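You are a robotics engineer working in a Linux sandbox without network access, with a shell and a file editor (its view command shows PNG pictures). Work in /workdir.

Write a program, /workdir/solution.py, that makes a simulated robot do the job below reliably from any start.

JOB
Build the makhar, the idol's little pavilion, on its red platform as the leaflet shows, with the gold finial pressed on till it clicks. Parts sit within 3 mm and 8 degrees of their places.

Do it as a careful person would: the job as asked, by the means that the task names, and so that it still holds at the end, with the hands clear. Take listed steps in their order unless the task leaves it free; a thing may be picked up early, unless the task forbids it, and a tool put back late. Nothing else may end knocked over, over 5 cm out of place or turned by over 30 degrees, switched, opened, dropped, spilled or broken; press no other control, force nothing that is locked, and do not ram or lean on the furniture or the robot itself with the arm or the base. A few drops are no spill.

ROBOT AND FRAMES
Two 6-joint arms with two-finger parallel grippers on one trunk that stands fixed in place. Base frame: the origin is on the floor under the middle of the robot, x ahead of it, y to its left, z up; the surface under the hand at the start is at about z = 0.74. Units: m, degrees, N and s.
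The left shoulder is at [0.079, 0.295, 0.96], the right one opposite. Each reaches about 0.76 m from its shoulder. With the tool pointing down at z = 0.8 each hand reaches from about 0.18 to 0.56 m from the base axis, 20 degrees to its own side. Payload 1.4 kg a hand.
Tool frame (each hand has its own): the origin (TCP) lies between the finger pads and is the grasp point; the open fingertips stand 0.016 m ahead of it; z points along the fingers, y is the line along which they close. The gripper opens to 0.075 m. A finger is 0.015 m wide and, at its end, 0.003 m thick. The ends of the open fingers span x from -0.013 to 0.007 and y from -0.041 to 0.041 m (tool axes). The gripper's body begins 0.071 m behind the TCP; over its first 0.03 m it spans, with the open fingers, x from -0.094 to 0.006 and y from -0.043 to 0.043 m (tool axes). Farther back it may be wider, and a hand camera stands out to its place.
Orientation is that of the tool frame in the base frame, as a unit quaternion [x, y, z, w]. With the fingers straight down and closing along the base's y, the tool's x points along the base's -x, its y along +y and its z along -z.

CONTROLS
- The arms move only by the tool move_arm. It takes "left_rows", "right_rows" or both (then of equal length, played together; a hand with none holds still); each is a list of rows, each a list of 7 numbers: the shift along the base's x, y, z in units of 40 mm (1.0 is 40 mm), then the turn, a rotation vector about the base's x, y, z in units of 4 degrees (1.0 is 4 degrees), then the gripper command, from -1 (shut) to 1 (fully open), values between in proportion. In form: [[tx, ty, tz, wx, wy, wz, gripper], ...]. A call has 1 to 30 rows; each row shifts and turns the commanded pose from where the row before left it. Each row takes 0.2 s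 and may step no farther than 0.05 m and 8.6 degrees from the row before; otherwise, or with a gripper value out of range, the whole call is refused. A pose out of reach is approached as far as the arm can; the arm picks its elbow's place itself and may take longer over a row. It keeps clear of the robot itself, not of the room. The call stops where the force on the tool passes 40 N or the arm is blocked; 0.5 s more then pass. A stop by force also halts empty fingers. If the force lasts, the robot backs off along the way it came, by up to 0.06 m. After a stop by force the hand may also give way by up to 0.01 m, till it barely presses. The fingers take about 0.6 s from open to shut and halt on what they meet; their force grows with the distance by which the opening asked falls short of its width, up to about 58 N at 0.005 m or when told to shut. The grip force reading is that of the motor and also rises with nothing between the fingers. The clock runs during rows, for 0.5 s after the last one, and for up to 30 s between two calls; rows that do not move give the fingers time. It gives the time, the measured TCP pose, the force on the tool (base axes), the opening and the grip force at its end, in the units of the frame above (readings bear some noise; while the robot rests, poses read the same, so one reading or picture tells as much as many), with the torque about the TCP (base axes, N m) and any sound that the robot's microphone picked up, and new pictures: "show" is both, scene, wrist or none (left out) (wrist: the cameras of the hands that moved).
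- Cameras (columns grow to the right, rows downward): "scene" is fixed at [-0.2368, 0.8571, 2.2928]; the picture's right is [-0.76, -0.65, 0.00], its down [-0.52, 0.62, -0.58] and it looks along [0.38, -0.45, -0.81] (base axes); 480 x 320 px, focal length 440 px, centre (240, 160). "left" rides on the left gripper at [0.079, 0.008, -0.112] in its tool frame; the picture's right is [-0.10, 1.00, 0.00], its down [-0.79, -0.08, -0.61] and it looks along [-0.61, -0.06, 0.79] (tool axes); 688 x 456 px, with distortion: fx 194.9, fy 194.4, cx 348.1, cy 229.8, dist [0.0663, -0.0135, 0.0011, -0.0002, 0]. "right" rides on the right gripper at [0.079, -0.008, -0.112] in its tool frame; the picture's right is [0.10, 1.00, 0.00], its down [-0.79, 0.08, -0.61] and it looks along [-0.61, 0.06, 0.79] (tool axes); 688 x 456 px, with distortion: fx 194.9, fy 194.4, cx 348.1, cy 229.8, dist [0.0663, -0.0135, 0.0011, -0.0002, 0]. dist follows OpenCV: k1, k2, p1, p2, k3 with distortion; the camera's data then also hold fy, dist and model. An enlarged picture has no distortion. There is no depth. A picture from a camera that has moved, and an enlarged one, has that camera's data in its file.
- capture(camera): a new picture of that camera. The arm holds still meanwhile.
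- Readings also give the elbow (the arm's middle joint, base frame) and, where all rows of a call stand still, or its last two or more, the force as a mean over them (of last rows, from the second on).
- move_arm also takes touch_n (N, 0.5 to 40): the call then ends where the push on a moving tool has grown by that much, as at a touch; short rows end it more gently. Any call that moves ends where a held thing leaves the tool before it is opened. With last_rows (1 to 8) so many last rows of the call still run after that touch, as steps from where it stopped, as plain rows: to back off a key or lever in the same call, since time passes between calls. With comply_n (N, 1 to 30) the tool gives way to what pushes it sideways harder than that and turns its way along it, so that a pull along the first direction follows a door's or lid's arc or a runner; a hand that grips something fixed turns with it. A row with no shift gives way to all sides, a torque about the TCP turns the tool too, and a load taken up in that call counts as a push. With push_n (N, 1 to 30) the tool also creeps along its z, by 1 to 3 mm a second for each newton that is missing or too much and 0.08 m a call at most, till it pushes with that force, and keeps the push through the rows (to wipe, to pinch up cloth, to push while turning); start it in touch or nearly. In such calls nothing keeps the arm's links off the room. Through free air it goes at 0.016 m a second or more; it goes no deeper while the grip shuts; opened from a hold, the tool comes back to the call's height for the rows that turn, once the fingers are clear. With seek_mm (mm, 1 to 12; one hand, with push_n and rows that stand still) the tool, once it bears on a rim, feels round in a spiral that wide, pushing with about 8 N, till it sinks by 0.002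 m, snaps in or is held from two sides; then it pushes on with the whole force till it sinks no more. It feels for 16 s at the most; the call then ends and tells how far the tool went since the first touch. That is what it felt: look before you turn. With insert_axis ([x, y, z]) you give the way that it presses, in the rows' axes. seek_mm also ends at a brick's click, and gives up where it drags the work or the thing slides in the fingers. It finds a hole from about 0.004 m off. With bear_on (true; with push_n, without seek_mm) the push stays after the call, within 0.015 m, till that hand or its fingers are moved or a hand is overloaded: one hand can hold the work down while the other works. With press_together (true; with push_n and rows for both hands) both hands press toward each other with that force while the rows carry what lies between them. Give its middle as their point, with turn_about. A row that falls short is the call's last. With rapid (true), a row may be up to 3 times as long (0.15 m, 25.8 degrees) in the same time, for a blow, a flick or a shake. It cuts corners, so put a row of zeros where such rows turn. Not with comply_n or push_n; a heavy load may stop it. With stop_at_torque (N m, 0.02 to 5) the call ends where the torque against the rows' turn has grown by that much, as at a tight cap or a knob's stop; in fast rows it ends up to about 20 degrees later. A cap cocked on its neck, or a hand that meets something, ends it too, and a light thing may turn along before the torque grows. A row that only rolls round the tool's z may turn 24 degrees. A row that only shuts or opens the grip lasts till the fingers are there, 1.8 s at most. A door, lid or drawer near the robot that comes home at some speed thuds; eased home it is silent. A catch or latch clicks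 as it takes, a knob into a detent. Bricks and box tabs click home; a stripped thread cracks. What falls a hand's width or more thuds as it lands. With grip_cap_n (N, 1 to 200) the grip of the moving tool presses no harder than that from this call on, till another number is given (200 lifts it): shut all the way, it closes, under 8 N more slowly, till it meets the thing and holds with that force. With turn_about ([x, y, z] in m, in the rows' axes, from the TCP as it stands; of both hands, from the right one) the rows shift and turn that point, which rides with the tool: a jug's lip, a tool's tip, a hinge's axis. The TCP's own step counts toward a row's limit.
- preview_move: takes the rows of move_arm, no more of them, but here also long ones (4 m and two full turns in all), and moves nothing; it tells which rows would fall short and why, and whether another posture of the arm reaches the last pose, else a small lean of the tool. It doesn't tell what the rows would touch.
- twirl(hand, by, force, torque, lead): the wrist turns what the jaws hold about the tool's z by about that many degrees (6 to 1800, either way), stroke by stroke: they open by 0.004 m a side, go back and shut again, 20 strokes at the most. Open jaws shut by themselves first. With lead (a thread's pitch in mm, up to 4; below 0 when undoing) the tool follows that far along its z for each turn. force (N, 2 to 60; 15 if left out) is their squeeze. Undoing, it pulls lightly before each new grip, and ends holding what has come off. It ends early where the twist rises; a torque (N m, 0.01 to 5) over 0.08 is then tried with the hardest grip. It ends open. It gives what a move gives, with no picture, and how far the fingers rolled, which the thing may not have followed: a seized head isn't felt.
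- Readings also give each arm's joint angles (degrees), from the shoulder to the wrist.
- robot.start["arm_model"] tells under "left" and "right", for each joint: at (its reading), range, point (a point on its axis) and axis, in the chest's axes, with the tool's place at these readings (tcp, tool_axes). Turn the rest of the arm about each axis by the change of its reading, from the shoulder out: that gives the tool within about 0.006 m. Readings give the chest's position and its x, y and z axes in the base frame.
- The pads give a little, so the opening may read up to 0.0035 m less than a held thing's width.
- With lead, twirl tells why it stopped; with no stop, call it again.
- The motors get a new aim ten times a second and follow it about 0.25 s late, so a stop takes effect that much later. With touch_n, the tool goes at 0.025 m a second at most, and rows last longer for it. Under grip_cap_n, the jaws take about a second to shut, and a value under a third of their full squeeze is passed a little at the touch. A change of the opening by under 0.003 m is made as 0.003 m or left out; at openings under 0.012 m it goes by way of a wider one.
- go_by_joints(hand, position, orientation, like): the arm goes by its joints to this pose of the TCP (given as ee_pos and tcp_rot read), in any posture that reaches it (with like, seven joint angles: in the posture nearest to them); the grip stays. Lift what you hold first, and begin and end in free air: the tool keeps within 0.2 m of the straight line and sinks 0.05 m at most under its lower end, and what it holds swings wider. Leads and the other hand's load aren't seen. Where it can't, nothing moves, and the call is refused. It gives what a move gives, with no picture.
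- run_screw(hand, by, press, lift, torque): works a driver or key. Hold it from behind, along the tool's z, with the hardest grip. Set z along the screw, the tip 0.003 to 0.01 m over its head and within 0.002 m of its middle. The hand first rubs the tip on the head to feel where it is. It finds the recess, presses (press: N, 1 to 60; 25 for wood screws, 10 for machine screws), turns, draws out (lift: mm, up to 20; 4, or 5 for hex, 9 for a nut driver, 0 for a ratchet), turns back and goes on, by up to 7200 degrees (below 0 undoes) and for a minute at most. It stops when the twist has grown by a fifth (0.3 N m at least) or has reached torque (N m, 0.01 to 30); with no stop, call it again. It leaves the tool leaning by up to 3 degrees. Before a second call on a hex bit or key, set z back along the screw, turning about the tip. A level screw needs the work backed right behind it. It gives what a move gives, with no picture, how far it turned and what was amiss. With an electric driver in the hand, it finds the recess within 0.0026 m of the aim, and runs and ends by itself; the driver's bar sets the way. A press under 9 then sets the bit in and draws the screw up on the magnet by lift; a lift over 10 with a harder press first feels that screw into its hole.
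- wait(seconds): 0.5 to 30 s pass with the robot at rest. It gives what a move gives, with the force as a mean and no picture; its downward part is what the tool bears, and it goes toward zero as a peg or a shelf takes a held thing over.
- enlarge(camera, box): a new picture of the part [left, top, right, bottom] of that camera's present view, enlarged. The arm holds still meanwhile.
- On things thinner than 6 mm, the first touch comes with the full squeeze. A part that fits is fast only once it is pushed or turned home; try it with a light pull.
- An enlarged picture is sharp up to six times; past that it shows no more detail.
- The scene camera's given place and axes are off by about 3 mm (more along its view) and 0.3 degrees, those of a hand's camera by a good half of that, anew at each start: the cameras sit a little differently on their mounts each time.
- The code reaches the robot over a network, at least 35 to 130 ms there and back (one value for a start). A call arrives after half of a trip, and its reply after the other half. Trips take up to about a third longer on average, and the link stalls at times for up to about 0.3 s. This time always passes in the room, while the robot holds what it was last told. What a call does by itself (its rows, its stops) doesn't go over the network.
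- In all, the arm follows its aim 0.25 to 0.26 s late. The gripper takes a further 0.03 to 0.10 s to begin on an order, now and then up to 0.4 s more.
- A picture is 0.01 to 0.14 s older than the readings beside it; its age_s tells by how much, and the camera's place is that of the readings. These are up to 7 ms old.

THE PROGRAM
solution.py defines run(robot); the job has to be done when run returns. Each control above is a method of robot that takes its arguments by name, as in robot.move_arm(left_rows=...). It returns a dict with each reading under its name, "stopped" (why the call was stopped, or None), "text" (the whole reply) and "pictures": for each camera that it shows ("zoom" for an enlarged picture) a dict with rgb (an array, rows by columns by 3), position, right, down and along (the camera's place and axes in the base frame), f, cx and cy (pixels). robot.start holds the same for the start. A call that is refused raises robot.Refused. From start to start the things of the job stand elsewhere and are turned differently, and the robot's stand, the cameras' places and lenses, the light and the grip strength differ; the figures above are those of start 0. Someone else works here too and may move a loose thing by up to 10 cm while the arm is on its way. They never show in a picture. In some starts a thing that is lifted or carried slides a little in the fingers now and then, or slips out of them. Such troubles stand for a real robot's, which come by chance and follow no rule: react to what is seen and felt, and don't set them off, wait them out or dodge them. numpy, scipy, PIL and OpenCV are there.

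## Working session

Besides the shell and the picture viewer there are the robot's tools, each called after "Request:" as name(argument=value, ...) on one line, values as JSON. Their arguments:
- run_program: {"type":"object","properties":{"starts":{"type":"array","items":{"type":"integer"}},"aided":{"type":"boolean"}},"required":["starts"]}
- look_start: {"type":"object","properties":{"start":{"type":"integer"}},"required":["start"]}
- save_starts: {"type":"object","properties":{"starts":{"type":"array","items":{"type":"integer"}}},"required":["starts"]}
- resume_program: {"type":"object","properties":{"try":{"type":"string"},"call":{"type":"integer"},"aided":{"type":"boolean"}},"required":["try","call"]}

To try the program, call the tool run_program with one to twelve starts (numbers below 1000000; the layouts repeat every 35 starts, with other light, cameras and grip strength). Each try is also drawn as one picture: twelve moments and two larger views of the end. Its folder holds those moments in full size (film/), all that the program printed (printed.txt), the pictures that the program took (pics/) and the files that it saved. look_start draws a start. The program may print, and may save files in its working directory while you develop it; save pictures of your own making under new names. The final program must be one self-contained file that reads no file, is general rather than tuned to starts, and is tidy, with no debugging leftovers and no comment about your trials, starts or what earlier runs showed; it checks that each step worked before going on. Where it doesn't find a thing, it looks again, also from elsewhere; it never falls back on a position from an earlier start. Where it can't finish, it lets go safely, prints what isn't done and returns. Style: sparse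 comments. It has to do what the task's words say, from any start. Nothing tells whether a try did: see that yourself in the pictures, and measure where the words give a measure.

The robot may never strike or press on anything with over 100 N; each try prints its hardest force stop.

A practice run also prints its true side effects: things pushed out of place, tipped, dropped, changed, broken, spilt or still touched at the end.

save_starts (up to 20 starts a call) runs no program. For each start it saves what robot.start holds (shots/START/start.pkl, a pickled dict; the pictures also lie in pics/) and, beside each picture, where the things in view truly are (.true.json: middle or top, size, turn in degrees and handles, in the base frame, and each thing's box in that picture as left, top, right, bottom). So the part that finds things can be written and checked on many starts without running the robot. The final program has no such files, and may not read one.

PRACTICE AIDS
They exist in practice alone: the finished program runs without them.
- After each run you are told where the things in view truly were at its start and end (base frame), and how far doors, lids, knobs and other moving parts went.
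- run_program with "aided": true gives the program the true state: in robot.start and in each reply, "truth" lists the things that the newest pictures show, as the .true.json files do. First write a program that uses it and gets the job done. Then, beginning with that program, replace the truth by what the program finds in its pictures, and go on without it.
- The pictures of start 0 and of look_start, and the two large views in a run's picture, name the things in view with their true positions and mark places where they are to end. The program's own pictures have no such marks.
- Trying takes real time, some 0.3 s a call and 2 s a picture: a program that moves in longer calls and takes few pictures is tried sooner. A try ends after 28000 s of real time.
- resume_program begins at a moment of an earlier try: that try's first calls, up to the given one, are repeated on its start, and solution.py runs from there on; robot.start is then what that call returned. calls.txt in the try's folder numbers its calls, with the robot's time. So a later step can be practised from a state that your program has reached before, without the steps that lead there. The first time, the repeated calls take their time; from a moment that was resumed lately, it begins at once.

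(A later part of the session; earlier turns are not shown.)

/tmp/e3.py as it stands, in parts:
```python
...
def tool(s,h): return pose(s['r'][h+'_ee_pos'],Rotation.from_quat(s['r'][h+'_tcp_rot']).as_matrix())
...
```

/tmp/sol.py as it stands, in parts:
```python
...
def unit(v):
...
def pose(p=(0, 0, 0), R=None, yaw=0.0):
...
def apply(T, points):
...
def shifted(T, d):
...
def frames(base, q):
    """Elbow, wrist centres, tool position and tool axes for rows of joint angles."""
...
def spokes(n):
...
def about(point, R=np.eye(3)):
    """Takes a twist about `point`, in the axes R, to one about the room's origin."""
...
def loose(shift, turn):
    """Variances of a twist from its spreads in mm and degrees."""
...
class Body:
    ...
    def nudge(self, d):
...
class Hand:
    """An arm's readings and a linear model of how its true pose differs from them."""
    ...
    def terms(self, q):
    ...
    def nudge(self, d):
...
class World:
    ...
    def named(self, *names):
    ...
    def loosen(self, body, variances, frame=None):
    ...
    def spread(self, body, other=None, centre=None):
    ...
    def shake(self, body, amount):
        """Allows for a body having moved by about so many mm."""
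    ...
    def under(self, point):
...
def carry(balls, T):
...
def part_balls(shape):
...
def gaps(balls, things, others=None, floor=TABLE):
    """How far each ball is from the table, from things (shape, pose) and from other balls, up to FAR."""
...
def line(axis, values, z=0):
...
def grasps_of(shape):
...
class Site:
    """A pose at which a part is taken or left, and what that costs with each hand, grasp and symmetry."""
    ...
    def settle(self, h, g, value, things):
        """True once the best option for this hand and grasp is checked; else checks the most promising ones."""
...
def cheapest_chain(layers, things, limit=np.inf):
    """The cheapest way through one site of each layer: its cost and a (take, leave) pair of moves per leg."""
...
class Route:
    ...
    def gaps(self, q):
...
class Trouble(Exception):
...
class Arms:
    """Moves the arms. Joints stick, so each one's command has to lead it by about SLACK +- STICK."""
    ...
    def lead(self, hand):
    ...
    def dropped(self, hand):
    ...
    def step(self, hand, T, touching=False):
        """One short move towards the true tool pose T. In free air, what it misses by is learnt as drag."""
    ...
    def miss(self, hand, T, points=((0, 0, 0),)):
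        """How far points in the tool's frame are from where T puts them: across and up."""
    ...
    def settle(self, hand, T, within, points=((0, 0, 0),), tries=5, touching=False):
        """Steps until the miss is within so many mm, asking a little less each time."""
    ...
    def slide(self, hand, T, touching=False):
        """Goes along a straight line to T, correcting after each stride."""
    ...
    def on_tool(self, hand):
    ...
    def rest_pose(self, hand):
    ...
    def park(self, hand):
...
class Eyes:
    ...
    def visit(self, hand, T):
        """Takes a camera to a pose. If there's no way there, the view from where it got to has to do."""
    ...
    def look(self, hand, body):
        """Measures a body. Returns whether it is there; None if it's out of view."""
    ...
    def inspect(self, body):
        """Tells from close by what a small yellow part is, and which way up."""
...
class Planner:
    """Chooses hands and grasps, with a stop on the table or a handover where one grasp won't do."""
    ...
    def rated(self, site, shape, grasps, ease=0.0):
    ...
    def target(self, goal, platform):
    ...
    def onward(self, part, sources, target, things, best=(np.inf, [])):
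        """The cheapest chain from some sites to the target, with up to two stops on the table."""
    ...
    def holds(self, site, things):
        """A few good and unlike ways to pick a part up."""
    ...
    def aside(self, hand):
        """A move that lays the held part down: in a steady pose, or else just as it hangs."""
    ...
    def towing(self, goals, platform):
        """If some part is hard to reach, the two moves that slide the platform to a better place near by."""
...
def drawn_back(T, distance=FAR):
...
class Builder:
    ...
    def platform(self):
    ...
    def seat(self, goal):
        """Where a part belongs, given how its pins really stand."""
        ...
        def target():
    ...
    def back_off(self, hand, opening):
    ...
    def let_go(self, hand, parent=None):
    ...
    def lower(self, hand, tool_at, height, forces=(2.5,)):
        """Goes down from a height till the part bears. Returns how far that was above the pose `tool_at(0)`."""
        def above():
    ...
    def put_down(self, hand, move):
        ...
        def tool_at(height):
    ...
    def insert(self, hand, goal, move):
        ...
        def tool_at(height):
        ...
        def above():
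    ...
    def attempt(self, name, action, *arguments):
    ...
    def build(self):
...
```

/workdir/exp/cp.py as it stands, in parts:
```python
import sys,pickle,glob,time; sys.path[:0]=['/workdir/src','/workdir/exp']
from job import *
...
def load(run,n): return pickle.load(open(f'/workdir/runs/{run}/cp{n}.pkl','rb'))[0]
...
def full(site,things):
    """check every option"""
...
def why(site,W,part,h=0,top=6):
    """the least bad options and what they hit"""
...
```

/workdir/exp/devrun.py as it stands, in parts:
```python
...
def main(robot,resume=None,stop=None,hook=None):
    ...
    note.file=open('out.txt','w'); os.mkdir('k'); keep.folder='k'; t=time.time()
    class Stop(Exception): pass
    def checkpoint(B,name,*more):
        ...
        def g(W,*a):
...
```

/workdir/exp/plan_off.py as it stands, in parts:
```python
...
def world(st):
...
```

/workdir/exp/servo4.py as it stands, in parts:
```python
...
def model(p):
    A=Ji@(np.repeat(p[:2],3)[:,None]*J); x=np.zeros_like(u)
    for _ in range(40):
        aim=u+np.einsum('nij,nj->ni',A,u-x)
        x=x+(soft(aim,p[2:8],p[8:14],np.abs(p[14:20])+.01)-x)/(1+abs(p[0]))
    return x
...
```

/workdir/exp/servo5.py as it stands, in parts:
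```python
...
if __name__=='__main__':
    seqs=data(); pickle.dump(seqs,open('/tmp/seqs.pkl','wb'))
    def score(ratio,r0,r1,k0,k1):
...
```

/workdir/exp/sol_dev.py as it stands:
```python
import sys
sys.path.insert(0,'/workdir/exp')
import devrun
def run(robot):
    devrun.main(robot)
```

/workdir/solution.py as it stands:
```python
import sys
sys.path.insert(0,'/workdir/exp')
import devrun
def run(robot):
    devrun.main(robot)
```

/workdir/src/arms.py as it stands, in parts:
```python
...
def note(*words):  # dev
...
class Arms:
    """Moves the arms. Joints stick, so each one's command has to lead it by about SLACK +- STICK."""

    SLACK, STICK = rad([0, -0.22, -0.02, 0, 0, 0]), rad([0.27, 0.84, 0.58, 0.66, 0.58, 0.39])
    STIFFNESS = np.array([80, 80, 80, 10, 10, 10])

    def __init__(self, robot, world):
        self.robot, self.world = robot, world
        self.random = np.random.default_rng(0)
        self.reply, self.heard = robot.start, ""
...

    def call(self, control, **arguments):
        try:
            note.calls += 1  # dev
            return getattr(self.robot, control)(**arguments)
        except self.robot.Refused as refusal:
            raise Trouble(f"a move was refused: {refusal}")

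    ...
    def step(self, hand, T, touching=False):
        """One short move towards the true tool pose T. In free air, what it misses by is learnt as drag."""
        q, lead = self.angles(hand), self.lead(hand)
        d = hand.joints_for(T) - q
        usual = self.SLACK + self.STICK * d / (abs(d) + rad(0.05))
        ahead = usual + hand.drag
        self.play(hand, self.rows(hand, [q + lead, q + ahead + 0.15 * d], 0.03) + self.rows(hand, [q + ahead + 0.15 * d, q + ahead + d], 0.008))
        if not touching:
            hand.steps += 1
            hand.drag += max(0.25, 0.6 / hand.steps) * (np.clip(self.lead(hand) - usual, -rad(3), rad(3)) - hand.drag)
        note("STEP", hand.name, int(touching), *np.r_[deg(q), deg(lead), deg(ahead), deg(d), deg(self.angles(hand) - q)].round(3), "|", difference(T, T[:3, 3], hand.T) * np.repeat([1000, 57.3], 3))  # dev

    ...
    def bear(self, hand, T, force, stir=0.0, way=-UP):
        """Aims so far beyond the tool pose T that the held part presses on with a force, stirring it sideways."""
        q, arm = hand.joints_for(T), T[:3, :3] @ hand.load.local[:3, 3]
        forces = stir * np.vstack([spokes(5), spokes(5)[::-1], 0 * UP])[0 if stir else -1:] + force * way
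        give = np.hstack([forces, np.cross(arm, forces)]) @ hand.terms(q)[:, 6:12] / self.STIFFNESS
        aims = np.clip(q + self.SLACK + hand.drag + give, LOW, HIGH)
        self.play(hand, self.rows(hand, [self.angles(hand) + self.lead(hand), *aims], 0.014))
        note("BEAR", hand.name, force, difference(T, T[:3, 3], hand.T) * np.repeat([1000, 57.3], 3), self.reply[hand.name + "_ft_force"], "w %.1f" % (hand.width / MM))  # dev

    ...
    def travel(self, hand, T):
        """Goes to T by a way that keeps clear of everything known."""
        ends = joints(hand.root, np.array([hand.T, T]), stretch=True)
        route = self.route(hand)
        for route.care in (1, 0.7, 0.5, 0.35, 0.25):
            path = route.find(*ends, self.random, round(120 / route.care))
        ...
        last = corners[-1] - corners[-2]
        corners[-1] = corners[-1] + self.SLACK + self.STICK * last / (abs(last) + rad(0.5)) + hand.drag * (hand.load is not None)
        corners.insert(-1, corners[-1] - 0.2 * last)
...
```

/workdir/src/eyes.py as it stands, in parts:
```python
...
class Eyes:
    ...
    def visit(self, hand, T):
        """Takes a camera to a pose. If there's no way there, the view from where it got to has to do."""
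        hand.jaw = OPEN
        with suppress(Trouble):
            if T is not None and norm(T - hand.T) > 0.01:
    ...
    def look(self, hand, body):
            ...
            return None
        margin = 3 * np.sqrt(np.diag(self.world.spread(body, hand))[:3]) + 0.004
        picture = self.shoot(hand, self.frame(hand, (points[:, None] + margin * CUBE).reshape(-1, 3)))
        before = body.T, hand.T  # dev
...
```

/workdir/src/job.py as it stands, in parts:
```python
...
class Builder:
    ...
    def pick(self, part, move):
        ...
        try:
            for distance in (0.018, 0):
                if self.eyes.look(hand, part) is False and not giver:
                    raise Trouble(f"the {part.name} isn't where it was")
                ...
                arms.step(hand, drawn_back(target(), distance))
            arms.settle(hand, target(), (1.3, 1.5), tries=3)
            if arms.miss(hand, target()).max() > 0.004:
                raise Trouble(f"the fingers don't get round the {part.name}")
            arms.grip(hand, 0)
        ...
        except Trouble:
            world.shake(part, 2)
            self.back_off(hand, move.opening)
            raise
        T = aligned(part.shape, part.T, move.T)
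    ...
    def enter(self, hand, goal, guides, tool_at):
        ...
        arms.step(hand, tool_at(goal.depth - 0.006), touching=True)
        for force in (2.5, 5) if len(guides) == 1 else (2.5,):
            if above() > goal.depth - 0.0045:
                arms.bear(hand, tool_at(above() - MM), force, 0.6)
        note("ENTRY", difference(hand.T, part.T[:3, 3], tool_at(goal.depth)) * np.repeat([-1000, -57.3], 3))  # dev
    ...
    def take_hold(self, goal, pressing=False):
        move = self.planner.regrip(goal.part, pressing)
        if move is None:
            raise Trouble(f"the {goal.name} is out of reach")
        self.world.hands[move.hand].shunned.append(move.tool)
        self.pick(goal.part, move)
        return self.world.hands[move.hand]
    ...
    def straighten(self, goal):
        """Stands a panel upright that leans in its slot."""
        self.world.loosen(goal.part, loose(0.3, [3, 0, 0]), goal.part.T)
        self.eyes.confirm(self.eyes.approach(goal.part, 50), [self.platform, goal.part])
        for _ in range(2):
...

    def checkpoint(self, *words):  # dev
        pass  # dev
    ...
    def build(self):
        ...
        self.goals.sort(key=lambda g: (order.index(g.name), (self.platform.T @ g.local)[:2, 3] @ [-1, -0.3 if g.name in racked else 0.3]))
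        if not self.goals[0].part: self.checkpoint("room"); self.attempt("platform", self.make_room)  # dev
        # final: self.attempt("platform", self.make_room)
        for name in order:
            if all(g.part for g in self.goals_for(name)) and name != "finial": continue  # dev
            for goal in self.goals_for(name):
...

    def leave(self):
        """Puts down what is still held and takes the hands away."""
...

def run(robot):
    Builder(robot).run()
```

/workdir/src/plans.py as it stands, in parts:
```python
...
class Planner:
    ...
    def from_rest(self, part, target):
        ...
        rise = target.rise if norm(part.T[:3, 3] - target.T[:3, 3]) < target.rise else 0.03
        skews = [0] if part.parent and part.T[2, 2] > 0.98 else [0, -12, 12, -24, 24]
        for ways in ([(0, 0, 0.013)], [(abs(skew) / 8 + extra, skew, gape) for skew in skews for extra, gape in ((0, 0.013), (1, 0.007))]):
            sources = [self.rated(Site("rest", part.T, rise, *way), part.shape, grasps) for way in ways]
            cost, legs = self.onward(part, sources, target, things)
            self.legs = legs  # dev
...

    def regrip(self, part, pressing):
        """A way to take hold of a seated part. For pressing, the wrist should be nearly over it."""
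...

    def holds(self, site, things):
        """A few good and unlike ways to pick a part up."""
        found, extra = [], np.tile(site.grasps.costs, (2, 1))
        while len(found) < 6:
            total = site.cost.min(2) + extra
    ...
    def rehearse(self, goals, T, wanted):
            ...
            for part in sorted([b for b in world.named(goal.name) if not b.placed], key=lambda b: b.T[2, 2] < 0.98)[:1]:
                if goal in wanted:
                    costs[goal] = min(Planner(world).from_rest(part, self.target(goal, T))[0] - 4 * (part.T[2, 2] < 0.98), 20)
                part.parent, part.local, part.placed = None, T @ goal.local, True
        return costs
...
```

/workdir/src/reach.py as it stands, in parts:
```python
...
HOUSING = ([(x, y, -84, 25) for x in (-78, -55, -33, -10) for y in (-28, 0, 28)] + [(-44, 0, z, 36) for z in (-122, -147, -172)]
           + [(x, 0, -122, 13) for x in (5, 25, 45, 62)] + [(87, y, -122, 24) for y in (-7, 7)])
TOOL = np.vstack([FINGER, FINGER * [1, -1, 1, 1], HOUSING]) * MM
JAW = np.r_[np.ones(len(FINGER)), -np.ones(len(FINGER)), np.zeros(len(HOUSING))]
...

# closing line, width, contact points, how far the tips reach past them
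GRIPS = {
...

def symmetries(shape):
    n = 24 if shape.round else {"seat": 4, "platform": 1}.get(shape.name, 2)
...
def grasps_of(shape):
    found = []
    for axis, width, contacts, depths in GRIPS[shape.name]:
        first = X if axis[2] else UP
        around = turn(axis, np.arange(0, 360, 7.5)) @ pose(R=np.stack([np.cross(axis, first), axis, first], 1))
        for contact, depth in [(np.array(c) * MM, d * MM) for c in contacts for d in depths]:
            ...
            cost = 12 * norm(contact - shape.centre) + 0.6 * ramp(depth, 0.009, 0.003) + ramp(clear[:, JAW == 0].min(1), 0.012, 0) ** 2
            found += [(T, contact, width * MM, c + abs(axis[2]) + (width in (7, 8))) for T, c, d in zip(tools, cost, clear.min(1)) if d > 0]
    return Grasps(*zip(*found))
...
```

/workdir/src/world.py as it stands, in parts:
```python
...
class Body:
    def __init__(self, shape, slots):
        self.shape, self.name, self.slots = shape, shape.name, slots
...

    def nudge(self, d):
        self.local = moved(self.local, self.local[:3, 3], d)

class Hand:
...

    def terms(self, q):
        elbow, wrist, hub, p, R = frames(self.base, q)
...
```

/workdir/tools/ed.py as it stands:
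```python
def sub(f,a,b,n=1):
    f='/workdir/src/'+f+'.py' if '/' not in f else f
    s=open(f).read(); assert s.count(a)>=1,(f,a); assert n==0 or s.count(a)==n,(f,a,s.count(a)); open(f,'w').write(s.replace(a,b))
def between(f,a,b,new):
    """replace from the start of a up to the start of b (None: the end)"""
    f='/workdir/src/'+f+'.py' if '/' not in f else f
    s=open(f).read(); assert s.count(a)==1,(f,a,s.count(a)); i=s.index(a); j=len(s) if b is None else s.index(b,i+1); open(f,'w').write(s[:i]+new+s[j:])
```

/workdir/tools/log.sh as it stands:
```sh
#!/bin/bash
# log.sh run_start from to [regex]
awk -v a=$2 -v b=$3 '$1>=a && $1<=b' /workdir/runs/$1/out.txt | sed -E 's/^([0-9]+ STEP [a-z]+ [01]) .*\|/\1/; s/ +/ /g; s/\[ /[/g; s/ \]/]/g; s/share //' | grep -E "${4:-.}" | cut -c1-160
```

```bash
cd /workdir/exp; cat > servo6.py <<'EOF'
import sys; sys.path.insert(0,"/workdir/exp")
from cp import *
seqs=pickle.load(open('/tmp/seqs.pkl','rb'))
S=[dict(s,seq=i) for i,Q in enumerate(seqs) for s in Q if not s['travel'] and not s['touch']]
def load_(s):
    q=s['q']+s['got']; e,w,h,p,R=frames(np.zeros(3),q); H=Hand(s['hand'],None); t=H.terms(q); J=t[:,6:12]
    return np.r_[0,[(t[:,12+j]@J[:,1+j])/(J[:,1+j]@J[:,1+j]) for j in range(5)]]
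L=np.array([load_(s) for s in S]); D=deg(np.array([s['d'] for s in S])); A=deg(np.array([s['after'] for s in S])); G=deg(np.array([s['got'] for s in S]))
Q=deg(np.array([s['q'] for s in S])); seq=np.array([s['seq'] for s in S]); held=np.array([s['held'] is not None for s in S]); J=np.array([s['J'] for s in S])
R=np.zeros_like(A)
for j in range(6):
    m=(abs(D[:,j])>.8)&(Q[:,2]>50); sg=np.sign(D[:,j])
    F=np.stack([1+0*sg,sg,L[:,j],sg*abs(L[:,j]),held,np.clip(D[:,j],-6,6)],1)
    w=np.ones(len(F))
    for _ in range(6):
        c=np.linalg.lstsq(F[m]*w[m,None],A[m,j]*w[m],rcond=1e-6)[0]; r=A[:,j]-F@c; w=1/np.sqrt(1+(r/.5)**2)
    R[:,j]=r
    per=[(np.mean(r[m&(seq==k)]),np.mean((r*sg)[m&(seq==k)])) for k in set(seq) if (m&(seq==k)).sum()>25]
    print(j,m.sum(),'c',c.round(2),'load range',np.percentile(L[m,j],[5,95]).round(2),'mad %.2f'%(1.48*np.median(abs(r[m]))),'old %.2f'%(1.48*np.median(abs((A[:,j]-deg(Arms.SLACK[j])-deg(Arms.STICK[j])*sg)[m]))),'per-arm sd',np.std(per,0).round(2))
m=(abs(D[:,1:4])>.8).all(1)
for lo,hi in ((20,35),(35,50),(50,70),(70,100),(100,170)):
    k=m&(Q[:,2]>lo)&(Q[:,2]<hi); E=np.einsum('nij,nj->ni',J[k],rad(R[k]))
    print(lo,hi,k.sum(),'mad',(1.48*np.median(abs(E),0)*np.repeat([1000,57.3],3)).round(2),'joint',(1.48*np.median(abs(R[k]),0)).round(2),'corr',np.corrcoef(np.clip(R[k][:,1:4],-2,2).T)[[0,0,1],[1,2,2]].round(2))
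EOF
python servo6.py; cd ..; python tools/ins.py 020,021 pillar railing | tail -40 | cut -c1-200
```

```text
0 699 c [0.03 0.25 0.   0.   0.   0.01] load range [0. 0.] mad 0.15 old 0.15 per-arm sd [0.06 0.03]
1 2459 c [-0.06  0.15 -0.06  0.73 -0.11  0.01] load range [0.71 1.39] mad 0.26 old 0.33 per-arm sd [0.17 0.05]
2 2047 c [ 0.12  0.16 -0.28  0.35 -0.07  0.05] load range [0.61 1.  ] mad 0.44 old 0.46 per-arm sd [0.23 0.08]
3 2458 c [ 0.08  0.48 -0.11  0.24 -0.19  0.03] load range [-0.19  0.83] mad 0.46 old 0.48 per-arm sd [0.2 0.1]
4 285 c [-0.07  0.65  0.22  0.23  0.06 -0.04] load range [-0.44  0.36] mad 0.30 old 0.29 per-arm sd [0. 0.]
5 616 c [ 0.04  0.37 -0.22  0.02  0.    0.02] load range [-0.02  0.02] mad 0.27 old 0.26 per-arm sd [0.09 0.04]
20 35 17 mad [2.19 2.12 6.43 0.56 0.87 0.26] joint [0.08 0.77 1.81 1.04 0.32 0.37] corr [-0.82  0.73 -0.86]
35 50 76 mad [1.46 1.41 1.8  0.31 0.35 0.23] joint [0.15 0.46 0.91 0.63 0.34 0.29] corr [-0.83  0.74 -0.84]
50 70 385 mad [1.4  1.31 1.55 0.39 0.33 0.23] joint [0.16 0.36 0.67 0.53 0.46 0.25] corr [-0.83  0.64 -0.83]
70 100 442 mad [1.23 1.33 1.16 0.32 0.3  0.22] joint [0.15 0.23 0.4  0.41 0.41 0.22] corr [-0.8   0.5  -0.74]
100 170 668 mad [1.18 1.24 1.24 0.28 0.29 0.28] joint [0.2  0.22 0.36 0.42 0.46 0.28] corr [-0.56  0.13 -0.63]
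seat {1: 20, 2: 1, 6: 8} seated mean [-0.   0.2 -0.1  0.1  0.1  0. ] sd [0.4 0.4 0.4 0.2 0.2 0.1]
back {1: 18, 2: 3} seated mean [-0.5 -0.4 -0.3 -0.1  0.1  0. ] sd [0.8 0.8 0.5 0.2 0.2 0.1]
railing {1: 33, 2: 3, 3: 1, 4: 1} seated mean [-0.2  0.1 -0.3  0.   0.   0. ] sd [0.7 0.6 0.4 0.2 0.2 0.1]
pillar {1: 65, 2: 4, 3: 2, 4: 3, 5: 1, 6: 1} seated mean [-0.4 -0.4 -0.2 -0.1  0.1 -0. ] sd [1.7 1.1 0.5 0.3 0.4 0.1]
beam {1: 38} seated mean [-0.2 -0.1 -0.1  0.   0.   0. ] sd [0.9 0.6 0.4 0.1 0.2 0.1]
arch {0: 1, 1: 35} seated mean [-0.  -0.  -0.2  0.  -0.  -0. ] sd [0.7 0.7 0.4 0.2 0.2 0.1]
roof {1: 17} seated mean [-0.1  0.1 -0.1 -0.   0.  -0. ] sd [1.  0.6 0.3 0.1 0.2 0.1]
corner {1: 64} seated mean [-0.  -0.1 -0.1 -0.  -0.1 -0. ] sd [0.8 0.7 0.5 0.2 0.2 0.1]
orange {1: 16} seated mean [ 0.3  0.1  0.1 -0.  -0.1 -0. ] sd [0.7 0.4 0.5 0.1 0.2 0.1]
green {1: 16} seated mean [ 0.2 -0.2  0.  -0.   0.   0. ] sd [0.5 0.4 0.3 0.1 0.2 0.1]
finial {1: 15} seated mean [-0.  -0.3  0.8 -0.1 -0.2 -0. ] sd [0.6 0.5 0.3 0.2 0.2 0.2]
start0 393 pillar R 62 [ 0.6 -0.2]>[-0.4 2.7 -3.1] [-0.7 0.1]>[-1.8 -2.4 -4.7] S [-2.5 -3.3 -0.  -0.6  0.5 -0. ]
start19 402 pillar R 60 [0.7 0.9]>[ 2.3 2.4 -2.6] [-0.1 -1.1]>[ 2.3 1.6 -2.5] [-0.3 -0.4]>[ 1.8 1.9 -2.2] [ 0. -0.1]>[ 0. -1. -4.6] S [ 0.2 -0.9  0.  -0.2  0.  -0.1]
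start31 232 railing R 8 [-0.5 -0.8]>[-0.8 -0.8 -1.6] [0.8 0.1]>[-0.8 0.1 -5.3] S [-0.4  0.8 -0.9  0.3  0.1 -0.2]
start0 201 railing L 52 [-0.1 0.8]>[ 1.6 -3. -1.4] [-0.1 -0.5]>[ 0.8 -2.9 -2.6] [-0.3 -0.1]>[ 0.5 -3.2 -2.8] [0.1 0.7]>[ 0.3 0.2 -5.9] S [ 0.4  0.5 -0.1  0.  -0.1  0.3]
start36 183 railing R 23 [-0.7 0.1]>[ 1.4 0.1 -1.1] [-0.2 -0.9]>[ 1.2 0.4 -1.2] [-0.1 -0.4]>[-2.6 -1.4 -8. ] S [-1.3 -0.7 -0.6 -0.   0.  -0. ]
start36 306 pillar R 62 [0.1 0.1]>[ 1.1 0.8 -2.6] [-0.4 0.4]>[-3. -2.5 -4. ] [ 0. -0.7]>[-2.9 -1.8 -5.4] S [-2.5 -1.4  0.8 -0.1  0.7 -0. ]
start36 440 pillar R 61 [-0.9 0.5]>[ 2.3 -0. -1.6] [-0.7 0.3]>[ 3.9 -0.1 -1.5] [0.3 0.6]>[ -2.8 -2.5 -10. ] S [-1.7 -0.9  0.3 -0.2  0.4 -0.1]
start41 368 pillar R 60 [0.9 0.6]>[ 2.3 1.5 -2.7] [ 0.8 -0.4]>[ 0.8 1. -3.1] [-0.3 -0. ]>[ 2.2 1.7 -3.1] [0.6 0.6]>[-0.1 1.3 -3.3] [-0.3 0. ]>[ -7.2 -2.2 -12.1] S [-3.8 -1.8 -0.9 -0.2  0.6 -0.1]
start41 451 pillar R 61 [-0.5 0.1]>[ 1.  3.4 -2.4] [-0.6 -1.1]>[-0.8 -0.2 -5.3] S [ 0.6  0.2 -0.   0.3 -0.2  0.2]
start45 178 railing R 30 [ 0.3 -0.7]>[ 1.8 0.6 -1.4] [0.7 0.6]>[ -2.  -0.5 -10.6] S [-1.4 -0.7 -0.9 -0.1  0.4 -0.2]
start45 364 pillar R 61 [0. 0.4]>[ 2.3 0.8 -3. ] [-0.2 0. ]>[ 1.1 0.2 -3.1] [0.1 0.1]>[ 1.3 1. -3.1] [-0.4 0.6]>[ 2.4 1. -3.3] [1. 0.6]>[ 1.7 0.7 -3.2] [-0.  0.1]>[ 0.6 -0. -4.6] S [ 0.3  0.1 -0.4 -0.
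start50 151 railing L 45 [-0.1 0.2]>[ 2.9 -0.8 -0.8] [-0.2 0.3]>[ -0.9  3.8 -10.1] S [ 0.1  1.8  0.4  0.5 -0.2  0.3]
start50 403 pillar R 61 [-0.7 -0.1]>[ 3.2 0.8 -1.6] [-0.6 0.4]>[-0.1 -0.3 -6. ] S [ 0.2  0.  -0.   0.  -0.1 -0. ]
start51 452 pillar R 60 [0.5 0.4]>[ 1.1 2.9 -2.4] [-0.6 -0.5]>[-0.2 0.7 -3.3] [-0.7 0.2]>[-0.1 1.1 -2.7] [0.4 0.7]>[-1.7 -1.3 -6.9] S [-0.4  0.1 -0.1  0.  -0.1  0.2]
start55 568 pillar R 61 [-0.6 -0. ]>[ 0.8 1.7 -1.8] [-0.3 0.6]>[ 0.8 1.3 -2.1] [-0.5 0.8]>[ 1.8 1.7 -1.7] [-0.6 0.1]>[-0.1 -0.2 -7.1] S [ 0.   0.   0.4  0.2 -0.2  0. ]
start8 350 pillar R 60 [ 0.9 -0.2]>[ 1.3 1.9 -2.9] [0.4 1. ]>[ -9.4 -6.2 -16.9] S [-9.4 -6.2 -0.1 -1.4  2.1  0.1]
```

```bash
cd /workdir; tools/log.sh 021_start45 364 450 "HOVER|BEAR|ENTRY|STEP right 1|SEATED|LOOK.*pillar" | cut -c1-110| head -52
```

```text
364 LOOK right pillar 0.65 n 186 q 0.74 s 2 [0.38 -0.43 0.1 -0.54 0.53 -0.] #173
370 LOOK right pillar 0.65 n 169 q 0.62 s 0 [0.08 0.07 0.1 -0.07 0.05 -0.] #175
372 LOOK left pillar 0.69 n 249 q 0.78 s 2 [0.87 -0.41 0.11 -0.18 0.08 0.] #177
376 LOOK right pillar 0.60 n 151 q 0.62 s 0 [0.05 0.06 0.06 0.02 0.01 0.] #178
378 LOOK left pillar 0.66 n 237 q 0.78 s 4 [0.06 -0.33 -0.93 -0.18 0.06 -0.] #180
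378 HOVER [0.03 0.36 3.16 -0.04 0.04 0.13] sd [0.23 0.37 0.25]
379 STEP right 1 [2.08 1.04 3.99 0.26 -1.03 -0.13]
381 BEAR right 2.5 [1.37 0.87 0.26 0.18 -0.77 -0.04] [-0.9, 0.2, 0.6] w 17.6
383 BEAR right 5 [0.97 0.54 0.42 0.13 -0.78 -0.13] [2.9, 0.3, 3.7] w 17.6
383 ENTRY [2.29 0.76 -3.05 0.13 -0.78 -0.13]
384 STEP right 1 [-1.42 -0.25 -0.63 0.08 -0.38 -0.12]
385 LOOK right pillar 0.58 n 148 q 0.62 s 0 [0.16 0.09 0.16 0.07 0.04 0.] #181
387 LOOK left pillar 0.72 n 232 q 0.78 s 1 [0.65 -0.16 -0.3 0.03 0. 0.] #183
387 HOVER [-0.2 0.01 3.31 0.1 -0.36 -0.12] sd [0.24 0.36 0.24]
388 STEP right 1 [1.17 0.72 3.74 0.24 -0.76 0.08]
390 BEAR right 2.5 [0.73 0.63 0.61 0.14 -0.61 0.06] [-0.3, -0.6, 1.2] w 17.6
392 BEAR right 5 [0.42 0.12 0.31 0.08 -0.41 -0.02] [-0.8, -0.4, 1.7] w 17.6
392 ENTRY [1.12 0.25 -3.13 0.08 -0.41 -0.02]
393 STEP right 1 [-1.68 -0.01 -2.05 0.11 -0.36 -0.12]
394 LOOK right pillar 0.56 n 144 q 0.63 s 0 [0.01 0.14 0.16 0.09 0.02 0.] #184
396 LOOK left pillar 0.72 n 232 q 0.78 s 1 [0.37 -0.18 0.07 0.08 0.22 0.] #186
397 HOVER [0.08 0.15 3.23 0.09 -0.26 -0.08] sd [0.3 0.39 0.29]
398 STEP right 1 [1.88 0.86 3.8 0.1 -0.62 -0.]
400 BEAR right 2.5 [1.43 0.78 0.71 0.11 -0.52 0.04] [0.7, -0.2, 1.2] w 17.5
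402 BEAR right 5 [0.66 0.91 0.18 0.05 -0.38 -0.12] [-2.1, -1.4, 3.0] w 17.5
402 ENTRY [1.31 0.98 -3.13 0.05 -0.38 -0.12]
403 STEP right 1 [-0.61 0.42 -1.61 0.04 -0.12 -0.09]
404 LOOK right pillar 0.54 n 146 q 0.62 s 0 [0.02 0.09 0.15 0.14 -0.03 0.] #187
406 LOOK left pillar 0.71 n 234 q 0.78 s 0 [0. -0. -0.14 0. 0.05 0.] #189
406 HOVER [-0.38 0.63 2.39 0.09 -0.1 -0.09] sd [0.24 0.36 0.23]
407 STEP right 1 [2.42 1.42 3.86 0.17 -0.77 0.12]
409 BEAR right 2.5 [1.97 1.39 0.81 0.19 -0.61 -0.02] [3.5, 1.0, 0.1] w 17.5
411 BEAR right 5 [1.65 0.91 -0.21 0.08 -0.46 -0.06] [0.6, 0.3, 5.7] w 17.3
411 ENTRY [2.44 1.04 -3.32 0.08 -0.46 -0.06]
412 STEP right 1 [1.06 0.86 0.62 0.27 -0.76 -0.08]
415 LOOK right pillar 0.58 n 153 q 0.63 s 1 [0.17 0.17 0.14 0.17 -0.08 0.] #190
417 LOOK left pillar 0.48 n 161 q 0.80 s 5 [1.5 -0.52 -0.45 0.33 -0.2 0.] #192
419 HOVER [1. 0.57 3.79 0.13 -0.22 0.06] sd [0.48 0.39 0.36]
420 STEP right 1 [2.25 0.91 4.05 0.19 -0.84 -0.07]
422 BEAR right 2.5 [1.7 0.82 0.84 0.08 -0.74 -0.12] [5.3, 1.9, -1.1] w 17.3
424 BEAR right 5 [1.14 0.63 -0.3 0.06 -0.33 -0.01] [1.0, -0.4, 2.7] w 17.1
424 ENTRY [1.69 0.73 -3.18 0.06 -0.33 -0.01]
425 STEP right 1 [-2.04 -0.59 -1.21 -0.09 0.32 -0.1]
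426 LOOK right pillar 0.54 n 145 q 0.63 s 1 [0.3 0.23 0.14 0.15 0.23 -0.] #193
428 LOOK left pillar 0.43 n 142 q 0.82 s 1 [1.36 -0.34 -0.48 0.24 0.16 -0.] #195
429 HOVER [-0.02 0.07 4.35 -0.07 -0.12 0.12] sd [0.49 0.33 0.32]
430 STEP right 1 [-0.01 -0.06 1.38 0.02 -0.37 -0.07]
430 ENTRY [0.61 -0.04 -4.58 0.02 -0.37 -0.07]
431 STEP right 1 [0.28 -0.12 0.47 -0.12 -0.12 -0.04]
432 STEP right 1 [0.11 0.25 0.59 -0.1 -0.12 -0.01]
432 SEATED [0.31 0.08 -0.4 -0.1 -0.12 -0.01]
437 LOOK right pillar 0.77 n 198 q 0.83 s 0 [-0.34 -0.04 -0.16 0.14 -0.2 0.] #196
```

```bash
cd /workdir
cat > /tmp/e.py <<'EOF'
import sys; sys.path.insert(0,'/workdir/tools')
from ed import *
sub('reach','''[(x, 0, -122, 13) for x in (5, 25, 45, 62)] + [(87, y, -122, 24) for y in (-7, 7)])''',
'''[(x, 0, -122, 13) for x in (5, 25, 45, 62)]
           + [(x, y, z, 11) for x, z in ((88, -112), (77, -121), (97, -123), (86, -132)) for y in (-15, 0, 15)])''')
between('reach','# closing line, width','def symmetries','''# closing line, width, contact points, how far the tips reach past them, extra cost
GRIPS = {
    "platform": [(axis, 10, [(*PEG_AT, DECK + 6.5)], [3, 4.5], 0) for axis in (X, Y, -X, -Y)],
    "seat": [(Y, 52, line(UP, (9, 12)), [6, 9], 0)] + [(axis, 18, [(17, 0, 9)], [6], 1) for axis in (UP, -UP)],
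    "railing": [(Y, 6, [(0, 0, 42), (-18, 0, 36), (18, 0, 36)], [9], 0), (X, 64, [(0, y, 34) for y in (-1, 1)], [2.5, 6], 0)],
    "back panel": [(Y, 6, [(0, 0, 104), (0, 0, 88), (-30, 0, 92), (30, 0, 92), (-38, 0, 62), (38, 0, 62)], [10], 0)],
    "pillar": [(Y, 17, line(UP, (45, 63, 80, 96, 112)), [7, 12], 0), (Y, 7, line(UP, [178]), [10], 1)],
    "beam": [(Y, 22, line(X, (-36, -18, 0, 18, 36), 6), [4, 9], 0)] + [(axis, 12, line(X, (-25, 0, 25), 6), [8], 1) for axis in (UP, -UP)],
    "arch": [(Y, 22, line(X, (-50, -25, 0, 25, 50), 6), [4, 9], 0)]
    + [(axis, 12, [(x, y, 6) for x, y in ((-35, 9.5), (0, 9.5), (35, 9.5), (-82, 5), (82, 5))], [5.5], 1) for axis in (UP, -UP)],
    "roof": [(axis, width, line(UP, z), [depth], cost)
             for axis in spokes(24)[:12] for width, z, depth, cost in ((50, [18], 7, 0), (8, [48, 66], 10, 1))],
    "corner dome": [(Y, 24, line(UP, (8, 10.5, 13)), [5.5, 9], 0), (Y, 23, line(UP, (16.5, 20)), [5.5], 2.5)],
    "orange dome": [(Y, 58, line(UP, (7, 10)), [5, 8], 0)],
    "green dome": [(Y, 38, line(UP, (6.5, 9)), [4.5, 7.5], 0)],
    "finial": [(Y, 22, line(UP, (9, 11.5, 14)), [5.5, 9], 0)],
}


''')
sub('reach','for axis, width, contacts, depths in GRIPS','for axis, width, contacts, depths, extra in GRIPS')
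sub('reach','c + abs(axis[2]) + (width in (7, 8)))','c + extra)')
# arms
between('world','    def terms(self, q):','    def nudge(self, d):\n        self.error','''    def levers(self, q):
        """The tool's twist for a turn of each joint, and how much weight each joint bears."""
        elbow, wrist, hub, p, R = frames(self.base, q)
        side = np.array([-np.sin(q[0]), np.cos(q[0]), 0])
        axes = np.array([UP, side, side, side, unit(np.cross(hub - wrist, side)), R[:, 2]])
        pivots = np.array([self.base, self.base + SHOULDER * np.cross(side, UP), elbow, wrist, hub, hub])
        palm = hub + 0.07 * R[:, 2] + 0.01 * R[:, 0]
        weights = np.array([palm, (palm + wrist + elbow) / 3, (palm + wrist) / 2, palm, palm, palm])
        load = (np.cross(weights - pivots, -UP) * axes).sum(1) / [1, 0.3, 0.3, 0.15, 0.1, 0.05]
        return np.vstack([np.cross(axes, p - pivots).T, axes.T]), load

    def terms(self, q):
        (J, load), (p, R) = self.levers(q), frames(self.base, q)[3:]
        return np.hstack([np.eye(6), J, (J * load)[:, 1:], J * self.play, about(self.base - p), about(np.zeros(3), R)])

''')
between('arms','    """Moves the arms.','    def __init__','''    """Moves the arms. Joints stick, more so under weight, so each one's command has to lead it."""

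    SLACK = rad([0, -0.18, -0.08, 0, 0, 0])
    STICK, STICK_BY_LOAD = rad([0.27, 0.15, 0.25, 0.55, 0.55, 0.39]), rad([0, 0.73, 0.35, 0.24, 0.2, 0])
    STIFFNESS = np.array([80, 80, 80, 10, 10, 10])

''')
sub('arms','''    def call(self, control''','''    def usual_lead(self, hand, q, way):
        return self.SLACK + (self.STICK + self.STICK_BY_LOAD * abs(hand.levers(q)[1])) * way / (abs(way) + rad(0.05))

    def call(self, control''')
sub('arms','''        usual = self.SLACK + self.STICK * d / (abs(d) + rad(0.05))
        ahead = usual + hand.drag
''','''        ahead = self.usual_lead(hand, q, d) + hand.drag
''')
sub('arms','''            hand.drag += max(0.25, 0.6 / hand.steps) * (np.clip(self.lead(hand) - usual, -rad(3), rad(3)) - hand.drag)
''','''            blur = np.linalg.pinv(hand.levers(q)[0])[:, :3] * MM / rad(1)
            surprise = np.linalg.solve(np.eye(6) + blur @ blur.T, self.lead(hand) - ahead)
            hand.drag = np.clip(hand.drag + max(0.25, 0.6 / hand.steps) * surprise, -rad(1.5), rad(1.5))
''')
sub('arms','@ hand.terms(q)[:, 6:12] /','@ hand.levers(q)[0] /')
sub('arms','''corners[-1] + self.SLACK + self.STICK * last / (abs(last) + rad(0.5)) + hand.drag''','''corners[-1] + self.usual_lead(hand, corners[-1], 0.1 * last) + hand.drag''')
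# the panel may tip at any time
sub('eyes','''        margin = 3 * np.sqrt(np.diag(self.world.spread(body, hand))[:3]) + 0.004
''','''        if body.name == "back panel" and isinstance(body.parent, Body):
            self.world.loosen(body, loose(0.1, [3, 0, 0]), body.T)  # it rocks in its slot
        margin = 3 * np.sqrt(np.diag(self.world.spread(body, hand))[:3]) + 0.004
''')
sub('job','''        self.world.loosen(goal.part, loose(0.3, [3, 0, 0]), goal.part.T)
''','')
# pick
sub('job','''            for distance in (0.018, 0):
                if self.eyes.look''','''            for k, distance in enumerate((0.018, 0, 0)):
                if k == 2 and arms.miss(hand, target()).max() < 0.004:
                    break
                if self.eyes.look''')
sub('job','''            arms.settle(hand, target(), (1.3, 1.5), tries=3)
''','''            arms.settle(hand, target(), (1.3, 1.5), tries=3)
            arms.settle(hand, target(), (3, 3), tries=1)
''')
sub('job','''            world.shake(part, 2)
            self.back_off''','''            world.shake(part, 2)
            hand.drag = np.zeros(6)
            self.back_off''')
# entry
sub('job','''        for force in (2.5, 5) if len(guides) == 1 else (2.5,):
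            if above() > goal.depth - 0.0045:
''','''        for force in (1.5, 2, 2.5, 4) if len(guides) == 1 else (2, 2.5):
            if above() > goal.depth - 0.0045:
                back = np.clip((self.seat(goal) - part.T)[:3, 3] * [0.5, 0.5, 0], -MM, MM)
                arms.step(hand, shifted(tool_at(above() - MM), back), touching=True)
            if above() > goal.depth - 0.0045:
''')
# planner
between('plans','        skews = [0] if part.parent','            cost, legs = self.onward(part, sources, target, things)','''        skews = [0, -12, 12, -24, 24] if not part.parent or part.T[2, 2] < 0.98 else [0, -8, 8] if part.name in ("arch", "beam") else [0]
        cost, first = np.inf, None
        for ways in ([(0, 0, 0.013)], [(abs(skew) / 8 + extra, skew, gape) for skew in skews for extra, gape in ((0, 0.013), (1, 0.007))]):
            sources = [self.rated(Site("rest", part.T, rise, *way), part.shape, grasps) for way in ways]
            sources = [site for site in sources if self.holds(site, things, 1)]
            if not sources:
                continue
''')
sub('plans','def holds(self, site, things):','def holds(self, site, things, count=6):')
sub('plans','while len(found) < 6:','while len(found) < count:')
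sub('plans','''    def regrip(self''','''    def roomier(self, part):
        """The sideways shift that takes a small lying part clear of what it lies against."""
        if part.name not in ("finial", "corner dome") or abs(part.T[2, 2]) > 0.7:
            return np.zeros(3)
        things, balls = self.world.things(part, *self.world.under(part.centre)), carry(part_balls(part.shape), part.T)
        shifts = np.outer(sorted(np.arange(-7, 8) * 0.002, key=abs), unit(np.cross(part.T[:3, 2], UP)))
        room = np.minimum(gaps(balls + np.pad(shifts, ((0, 0), (0, 1)))[:, None], things, floor=0).min(1), 0.012)
        return shifts[room.argmax() if room[0] < min(0.007, room.max() - 0.003) else 0]

    def rolling(self, part):
        """A high, loose hold of a part that can be kept while it is rolled clear."""
        shift, grasps = self.roomier(part), grasps_of(part.shape)
        for lift in (0.004, 0.007, 0.01, 0.013) if shift.any() else ():
            sites = [[self.rated(Site("table", shifted(part.T, lift * UP + d), 0, gape=0.007), part.shape, grasps)] for d in (0, shift)]
            for take, _ in cheapest_chain(sites, self.world.things(part))[1]:
                return take
        return None

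    def regrip(self''')
sub('plans','''                if goal in wanted:
''','''                if goal in wanted:
                    part.local = shifted(part.local, Planner(world).roomier(part))
''')
sub('job','''    def checkpoint(self''','''    def roll_clear(self, name):
        """Rolls parts that lie too close to an edge for a finger away from it, between the open fingertips."""
        for part in [b for b in self.world.named(name) if b.parent is None and not b.misses]:
            move = self.planner.rolling(part)
            if move:
                hand = self.world.hands[move.hand]
                hand.jaw = move.opening
                hand.shunned.append(move.tool)
                note("ROLL", name, hand.name, self.planner.roomier(part) / MM, move.tool[:3, 3], move.tool[:3, 2], (move.T - part.T)[2, 3] / MM)  # dev
                self.arms.go(hand, drawn_back(move.tool), move.tool)
                before = part.centre
                if self.eyes.look(hand, part) and norm(part.centre - before) < 0.009:
                    self.arms.slide(hand, shifted(move.tool, part.centre - before))
                    self.arms.settle(hand, shifted(move.tool, part.centre - before), (2, 1.5), tries=3)
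                    shift = self.planner.roomier(part)
                    self.arms.slide(hand, shifted(move.tool, part.centre - before + shift + 0.0035 * unit(shift)), touching=True)
                    self.world.put(part, shifted(part.T, shift), loose([4, 4, 1], [5, 5, 15]))
                    self.back_off(hand, move.opening)
                    self.eyes.inspect(part)

    def checkpoint(self''')
sub('job','''        if move is None:
            raise Trouble(f"no {goal.name} can''','''        if move is None:
            if not hand:
                self.roll_clear(goal.name)
            raise Trouble(f"no {goal.name} can''')
sub('job','''        if not self.goals[0].part: self.checkpoint("room"); self.attempt("platform", self.make_room)  # dev
        # final: self.attempt("platform", self.make_room)
''','''        if not self.goals[0].part: self.checkpoint("room"); self.attempt("platform", self.make_room)  # dev
        # final: self.attempt("platform", self.make_room)
        self.attempt("finial", self.roll_clear, "finial")
''')
between('job','    def leave(self):','def run(robot)','''    def set_down(self, hand):
        """Lets the held part down just where it is."""
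        start = hand.T
        height = (carry(self.arms.on_tool(hand), start) @ [0, 0, 1, -1]).min() - TABLE
        with suppress(Trouble):
            self.lower(hand, lambda above: shifted(start, (above - height) * UP), height)
        self.let_go(hand)

    def leave(self):
        """Puts down what is still held and takes the hands away."""
        self.planner.ease = 0.003
        for last in (False, False, False, True):
            for hand in self.hands:
                hand.load = None if self.arms.dropped(hand) else hand.load
                with suppress(Trouble):
                    move = hand.load and not last and self.planner.aside(hand)
                    if move:
                        hand.shunned.append(move.tool)
                        self.put_down(hand, move)
                    elif hand.load:
                        self.eyes.visit(hand, self.arms.rest_pose(hand))
                        self.set_down(hand)
                    self.arms.park(hand)

    def run(self):
        try:
            self.build()
        except Exception as trouble:
            print(f"Not finished: {trouble}. Not in place: {[goal.name for goal in self.goals if not goal.part]}")
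            import traceback; note("GAVE UP" if isinstance(trouble, Trouble) else "CRASH " + traceback.format_exc())  # dev
        self.leave()


''')
sub('eyes','''        hand.jaw = OPEN
        with suppress''','''        hand.jaw = hand.jaw if hand.load else OPEN
        with suppress''')
sub('/workdir/exp/devrun.py','class Stop(Exception)','class Stop(BaseException)')
EOF
python /tmp/e.py; cat > /tmp/t.py <<'EOF'
import sys; sys.path.insert(0,"/workdir/exp")
from cp import *
import re
for s in sys.argv[1:]:
    n=min(int(re.findall(r'cp(\d+)',f)[0]) for f in glob.glob(f'/workdir/runs/{s}/cp*.pkl'))
    B=load(s,n); W=B.world;P=B.planner; f=W.named('finial')[0]; t=time.time()
    leg=P.towing(B.goals,B.platform)
    print(s,[(g.name[:3], round(float(c), 1)) for g, c in P.now.items() if c > 2], leg and leg[1].T[:3, 3] - B.platform.T[:3, 3],'%.0f s'%(time.time()-t))
    if leg: B.platform.local=leg[1].T
    for f in W.named('finial','corner dome'):
        if P.roomier(f).any(): m=P.rolling(f); print('   roll',f.name,P.roomier(f)/MM, m and (m.tool[:3,2],(m.T-f.T)[2,3],m.contact))
EOF
python /tmp/t.py 021_start46 021_start51 021_start41 021_start45 021_start50
```

```text
021_start46 [] None 3 s
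   roll finial [-1.608 -9.87   0.   ] (array([ 0.037,  0.293, -0.955]), np.float64(0.0040000000000000036), array([0.   , 0.   , 0.009]))
021_start51 [('bac', 3.5), ('bea', 4.8), ('arc', 3.7), ('cor', 20.0)] None 8 s
021_start41 [('cor', 2.8), ('fin', 20.0)] [ 0.01  -0.017  0.   ] 62 s
021_start45 [('arc', 3.1), ('cor', 2.9), ('fin', 20.0)] [ 0.   -0.02  0.  ] 40 s
021_start50 [] None 2 s
   roll finial [-11.6    -7.838   0.   ] (array([ 0.088, -0.127, -0.988]), np.float64(0.0040000000000000036), array([0.   , 0.   , 0.009]))
```

```bash
cd /workdir/exp; cp /tmp/t.py tow2.py; cat > /tmp/t.py <<'EOF'
import sys; sys.path.insert(0,"/workdir/exp")
from cp import *
B=load('021_start51',665); W=B.world;P=B.planner
d=max(W.named('corner dome'),key=lambda b:b.T[0,3]); G=grasps_of(d.shape); W.bodies.remove(W.named('roof')[0]); th=W.things(d)
for dx in (0,.006,.012,.02):
    W.hands['left'].base=BASE['left']-dx*X
    print(dx); s=P.rated(Site('rest',d.T,.03,0,0),d.shape,G); why(s,W,d,0,4); full(s,th)
L=W.named('leaflet')[0]; print(L.T, apply(L.T,L.shape.solids[0].points))
import json
for f in glob.glob('/workdir/shots/16/pics/*.true.json'):
    d=json.load(open(f)); d=d if isinstance(d,list) else d.get('things',d); print([t for t in d if 'leaf' in t['name']])
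EOF
python /tmp/t.py 2>&1 | sed 's/np.float64//g' | grep -v "reach 0"; cd ..; grep -E "IDENT.*\[0.75 0.3" runs/021_start51/out.txt | cut -c1-150;  ls runs/021_start51/pics | head -3; python - <<'EOF'
import cv2
a=cv2.imread('/workdir/runs/021_start51/film.png'); cv2.imwrite('/tmp/a.png',a[600:])
EOF
```

```text
0
lean 52 z [ 0.783  0.001 -0.622] x [-0.622  0.001 -0.783] [('board', (4.2), [97.0, -15.0, -123.0]), ('leaflet', (8.1), [-33.0, -5.0, -20.0])]
lean 52 z [ 0.756  0.206 -0.621] x [-0.601 -0.157 -0.783] [('leaflet', (3.8), [-6.0, -5.0, -20.0]), ('board', (4.0), [97.0, -15.0, -123.0])]
lean 52 z [ 0.783  0.001 -0.622] x [-0.622  0.001 -0.783] [('board', (0.7), [97.0, -15.0, -123.0]), ('leaflet', (8.1), [-33.0, -5.0, -20.0])]
lean 52 z [ 0.756  0.206 -0.621] x [-0.601 -0.157 -0.783] [('board', (0.5), [97.0, -15.0, -123.0]), ('leaflet', (2.9), [1.0, -5.0, -20.0])]
rest left reach 12 free 4 best 2.1 widths [(23.0)]
0.006
no reach
0.012
no reach
0.02
no reach
[[ 0.049  0.999 -0.     0.738]
 [-0.999  0.049 -0.007  0.138]
 [-0.007  0.001  1.     0.746]
 [ 0.     0.     0.     1.   ]] [[ 0.728  0.349  0.747]
 [ 0.877  0.355  1.006]
 [ 0.749 -0.072  0.744]
 [ 0.898 -0.067  1.003]
 [ 0.728  0.349  0.747]
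 [ 0.877  0.356  0.747]
 [ 0.749 -0.072  0.744]
 [ 0.898 -0.065  0.745]]
[]
[]
[]
99 IDENT left [0.75 0.39 0.74] corner dome n 117 q 0.88 s 0 tilt 1 {'finial': 0.63, 'corner dome': 0.88} #81
114 IDENT left [0.75 0.39 0.74] corner dome n 102 q 0.77 s 0 tilt 1 {'finial': 0.69, 'corner dome': 0.77} #87
000_left.json
000_left.png
000_right.json
```

View /tmp/a.png

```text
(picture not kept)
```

```bash
cd /workdir; cat > /tmp/e.py <<'EOF'
import sys; sys.path.insert(0,'/workdir/tools')
from ed import *
sub('reach','(Y, 23, line(UP, (16.5, 20)), [5.5], 2.5)],','(Y, 23, line(UP, [20]), [5.5], 2.5), (Y, 21, line(UP, [25]), [5], 4.5)],')
sub('reach','np.arange(0, 360, 7.5)) @ pose(R=','np.arange(0, 360, 7.5 if extra < 4 else 5)) @ pose(R=')
EOF
python /tmp/e.py; python /tmp/t.py 2>&1 | sed 's/np.float64//g' | grep -v "reach 0" | grep -E "^0|rest|no reach"; cp exp/sol_dev.py solution.py; rm -f STOP; df -h /workdir | tail -1; du -sh runs
```

```text
0
rest left reach 14 free 6 best 1.8 widths [(21.0), (23.0)]
0.006
rest left reach 2 free 2 best 2.2 widths [(21.0)]
0.012
rest left reach 2 free 2 best 3.0 widths [(21.0)]
0.02
no reach
/dev/vda        252G   12G   70G  15% /
9.1G	runs
```

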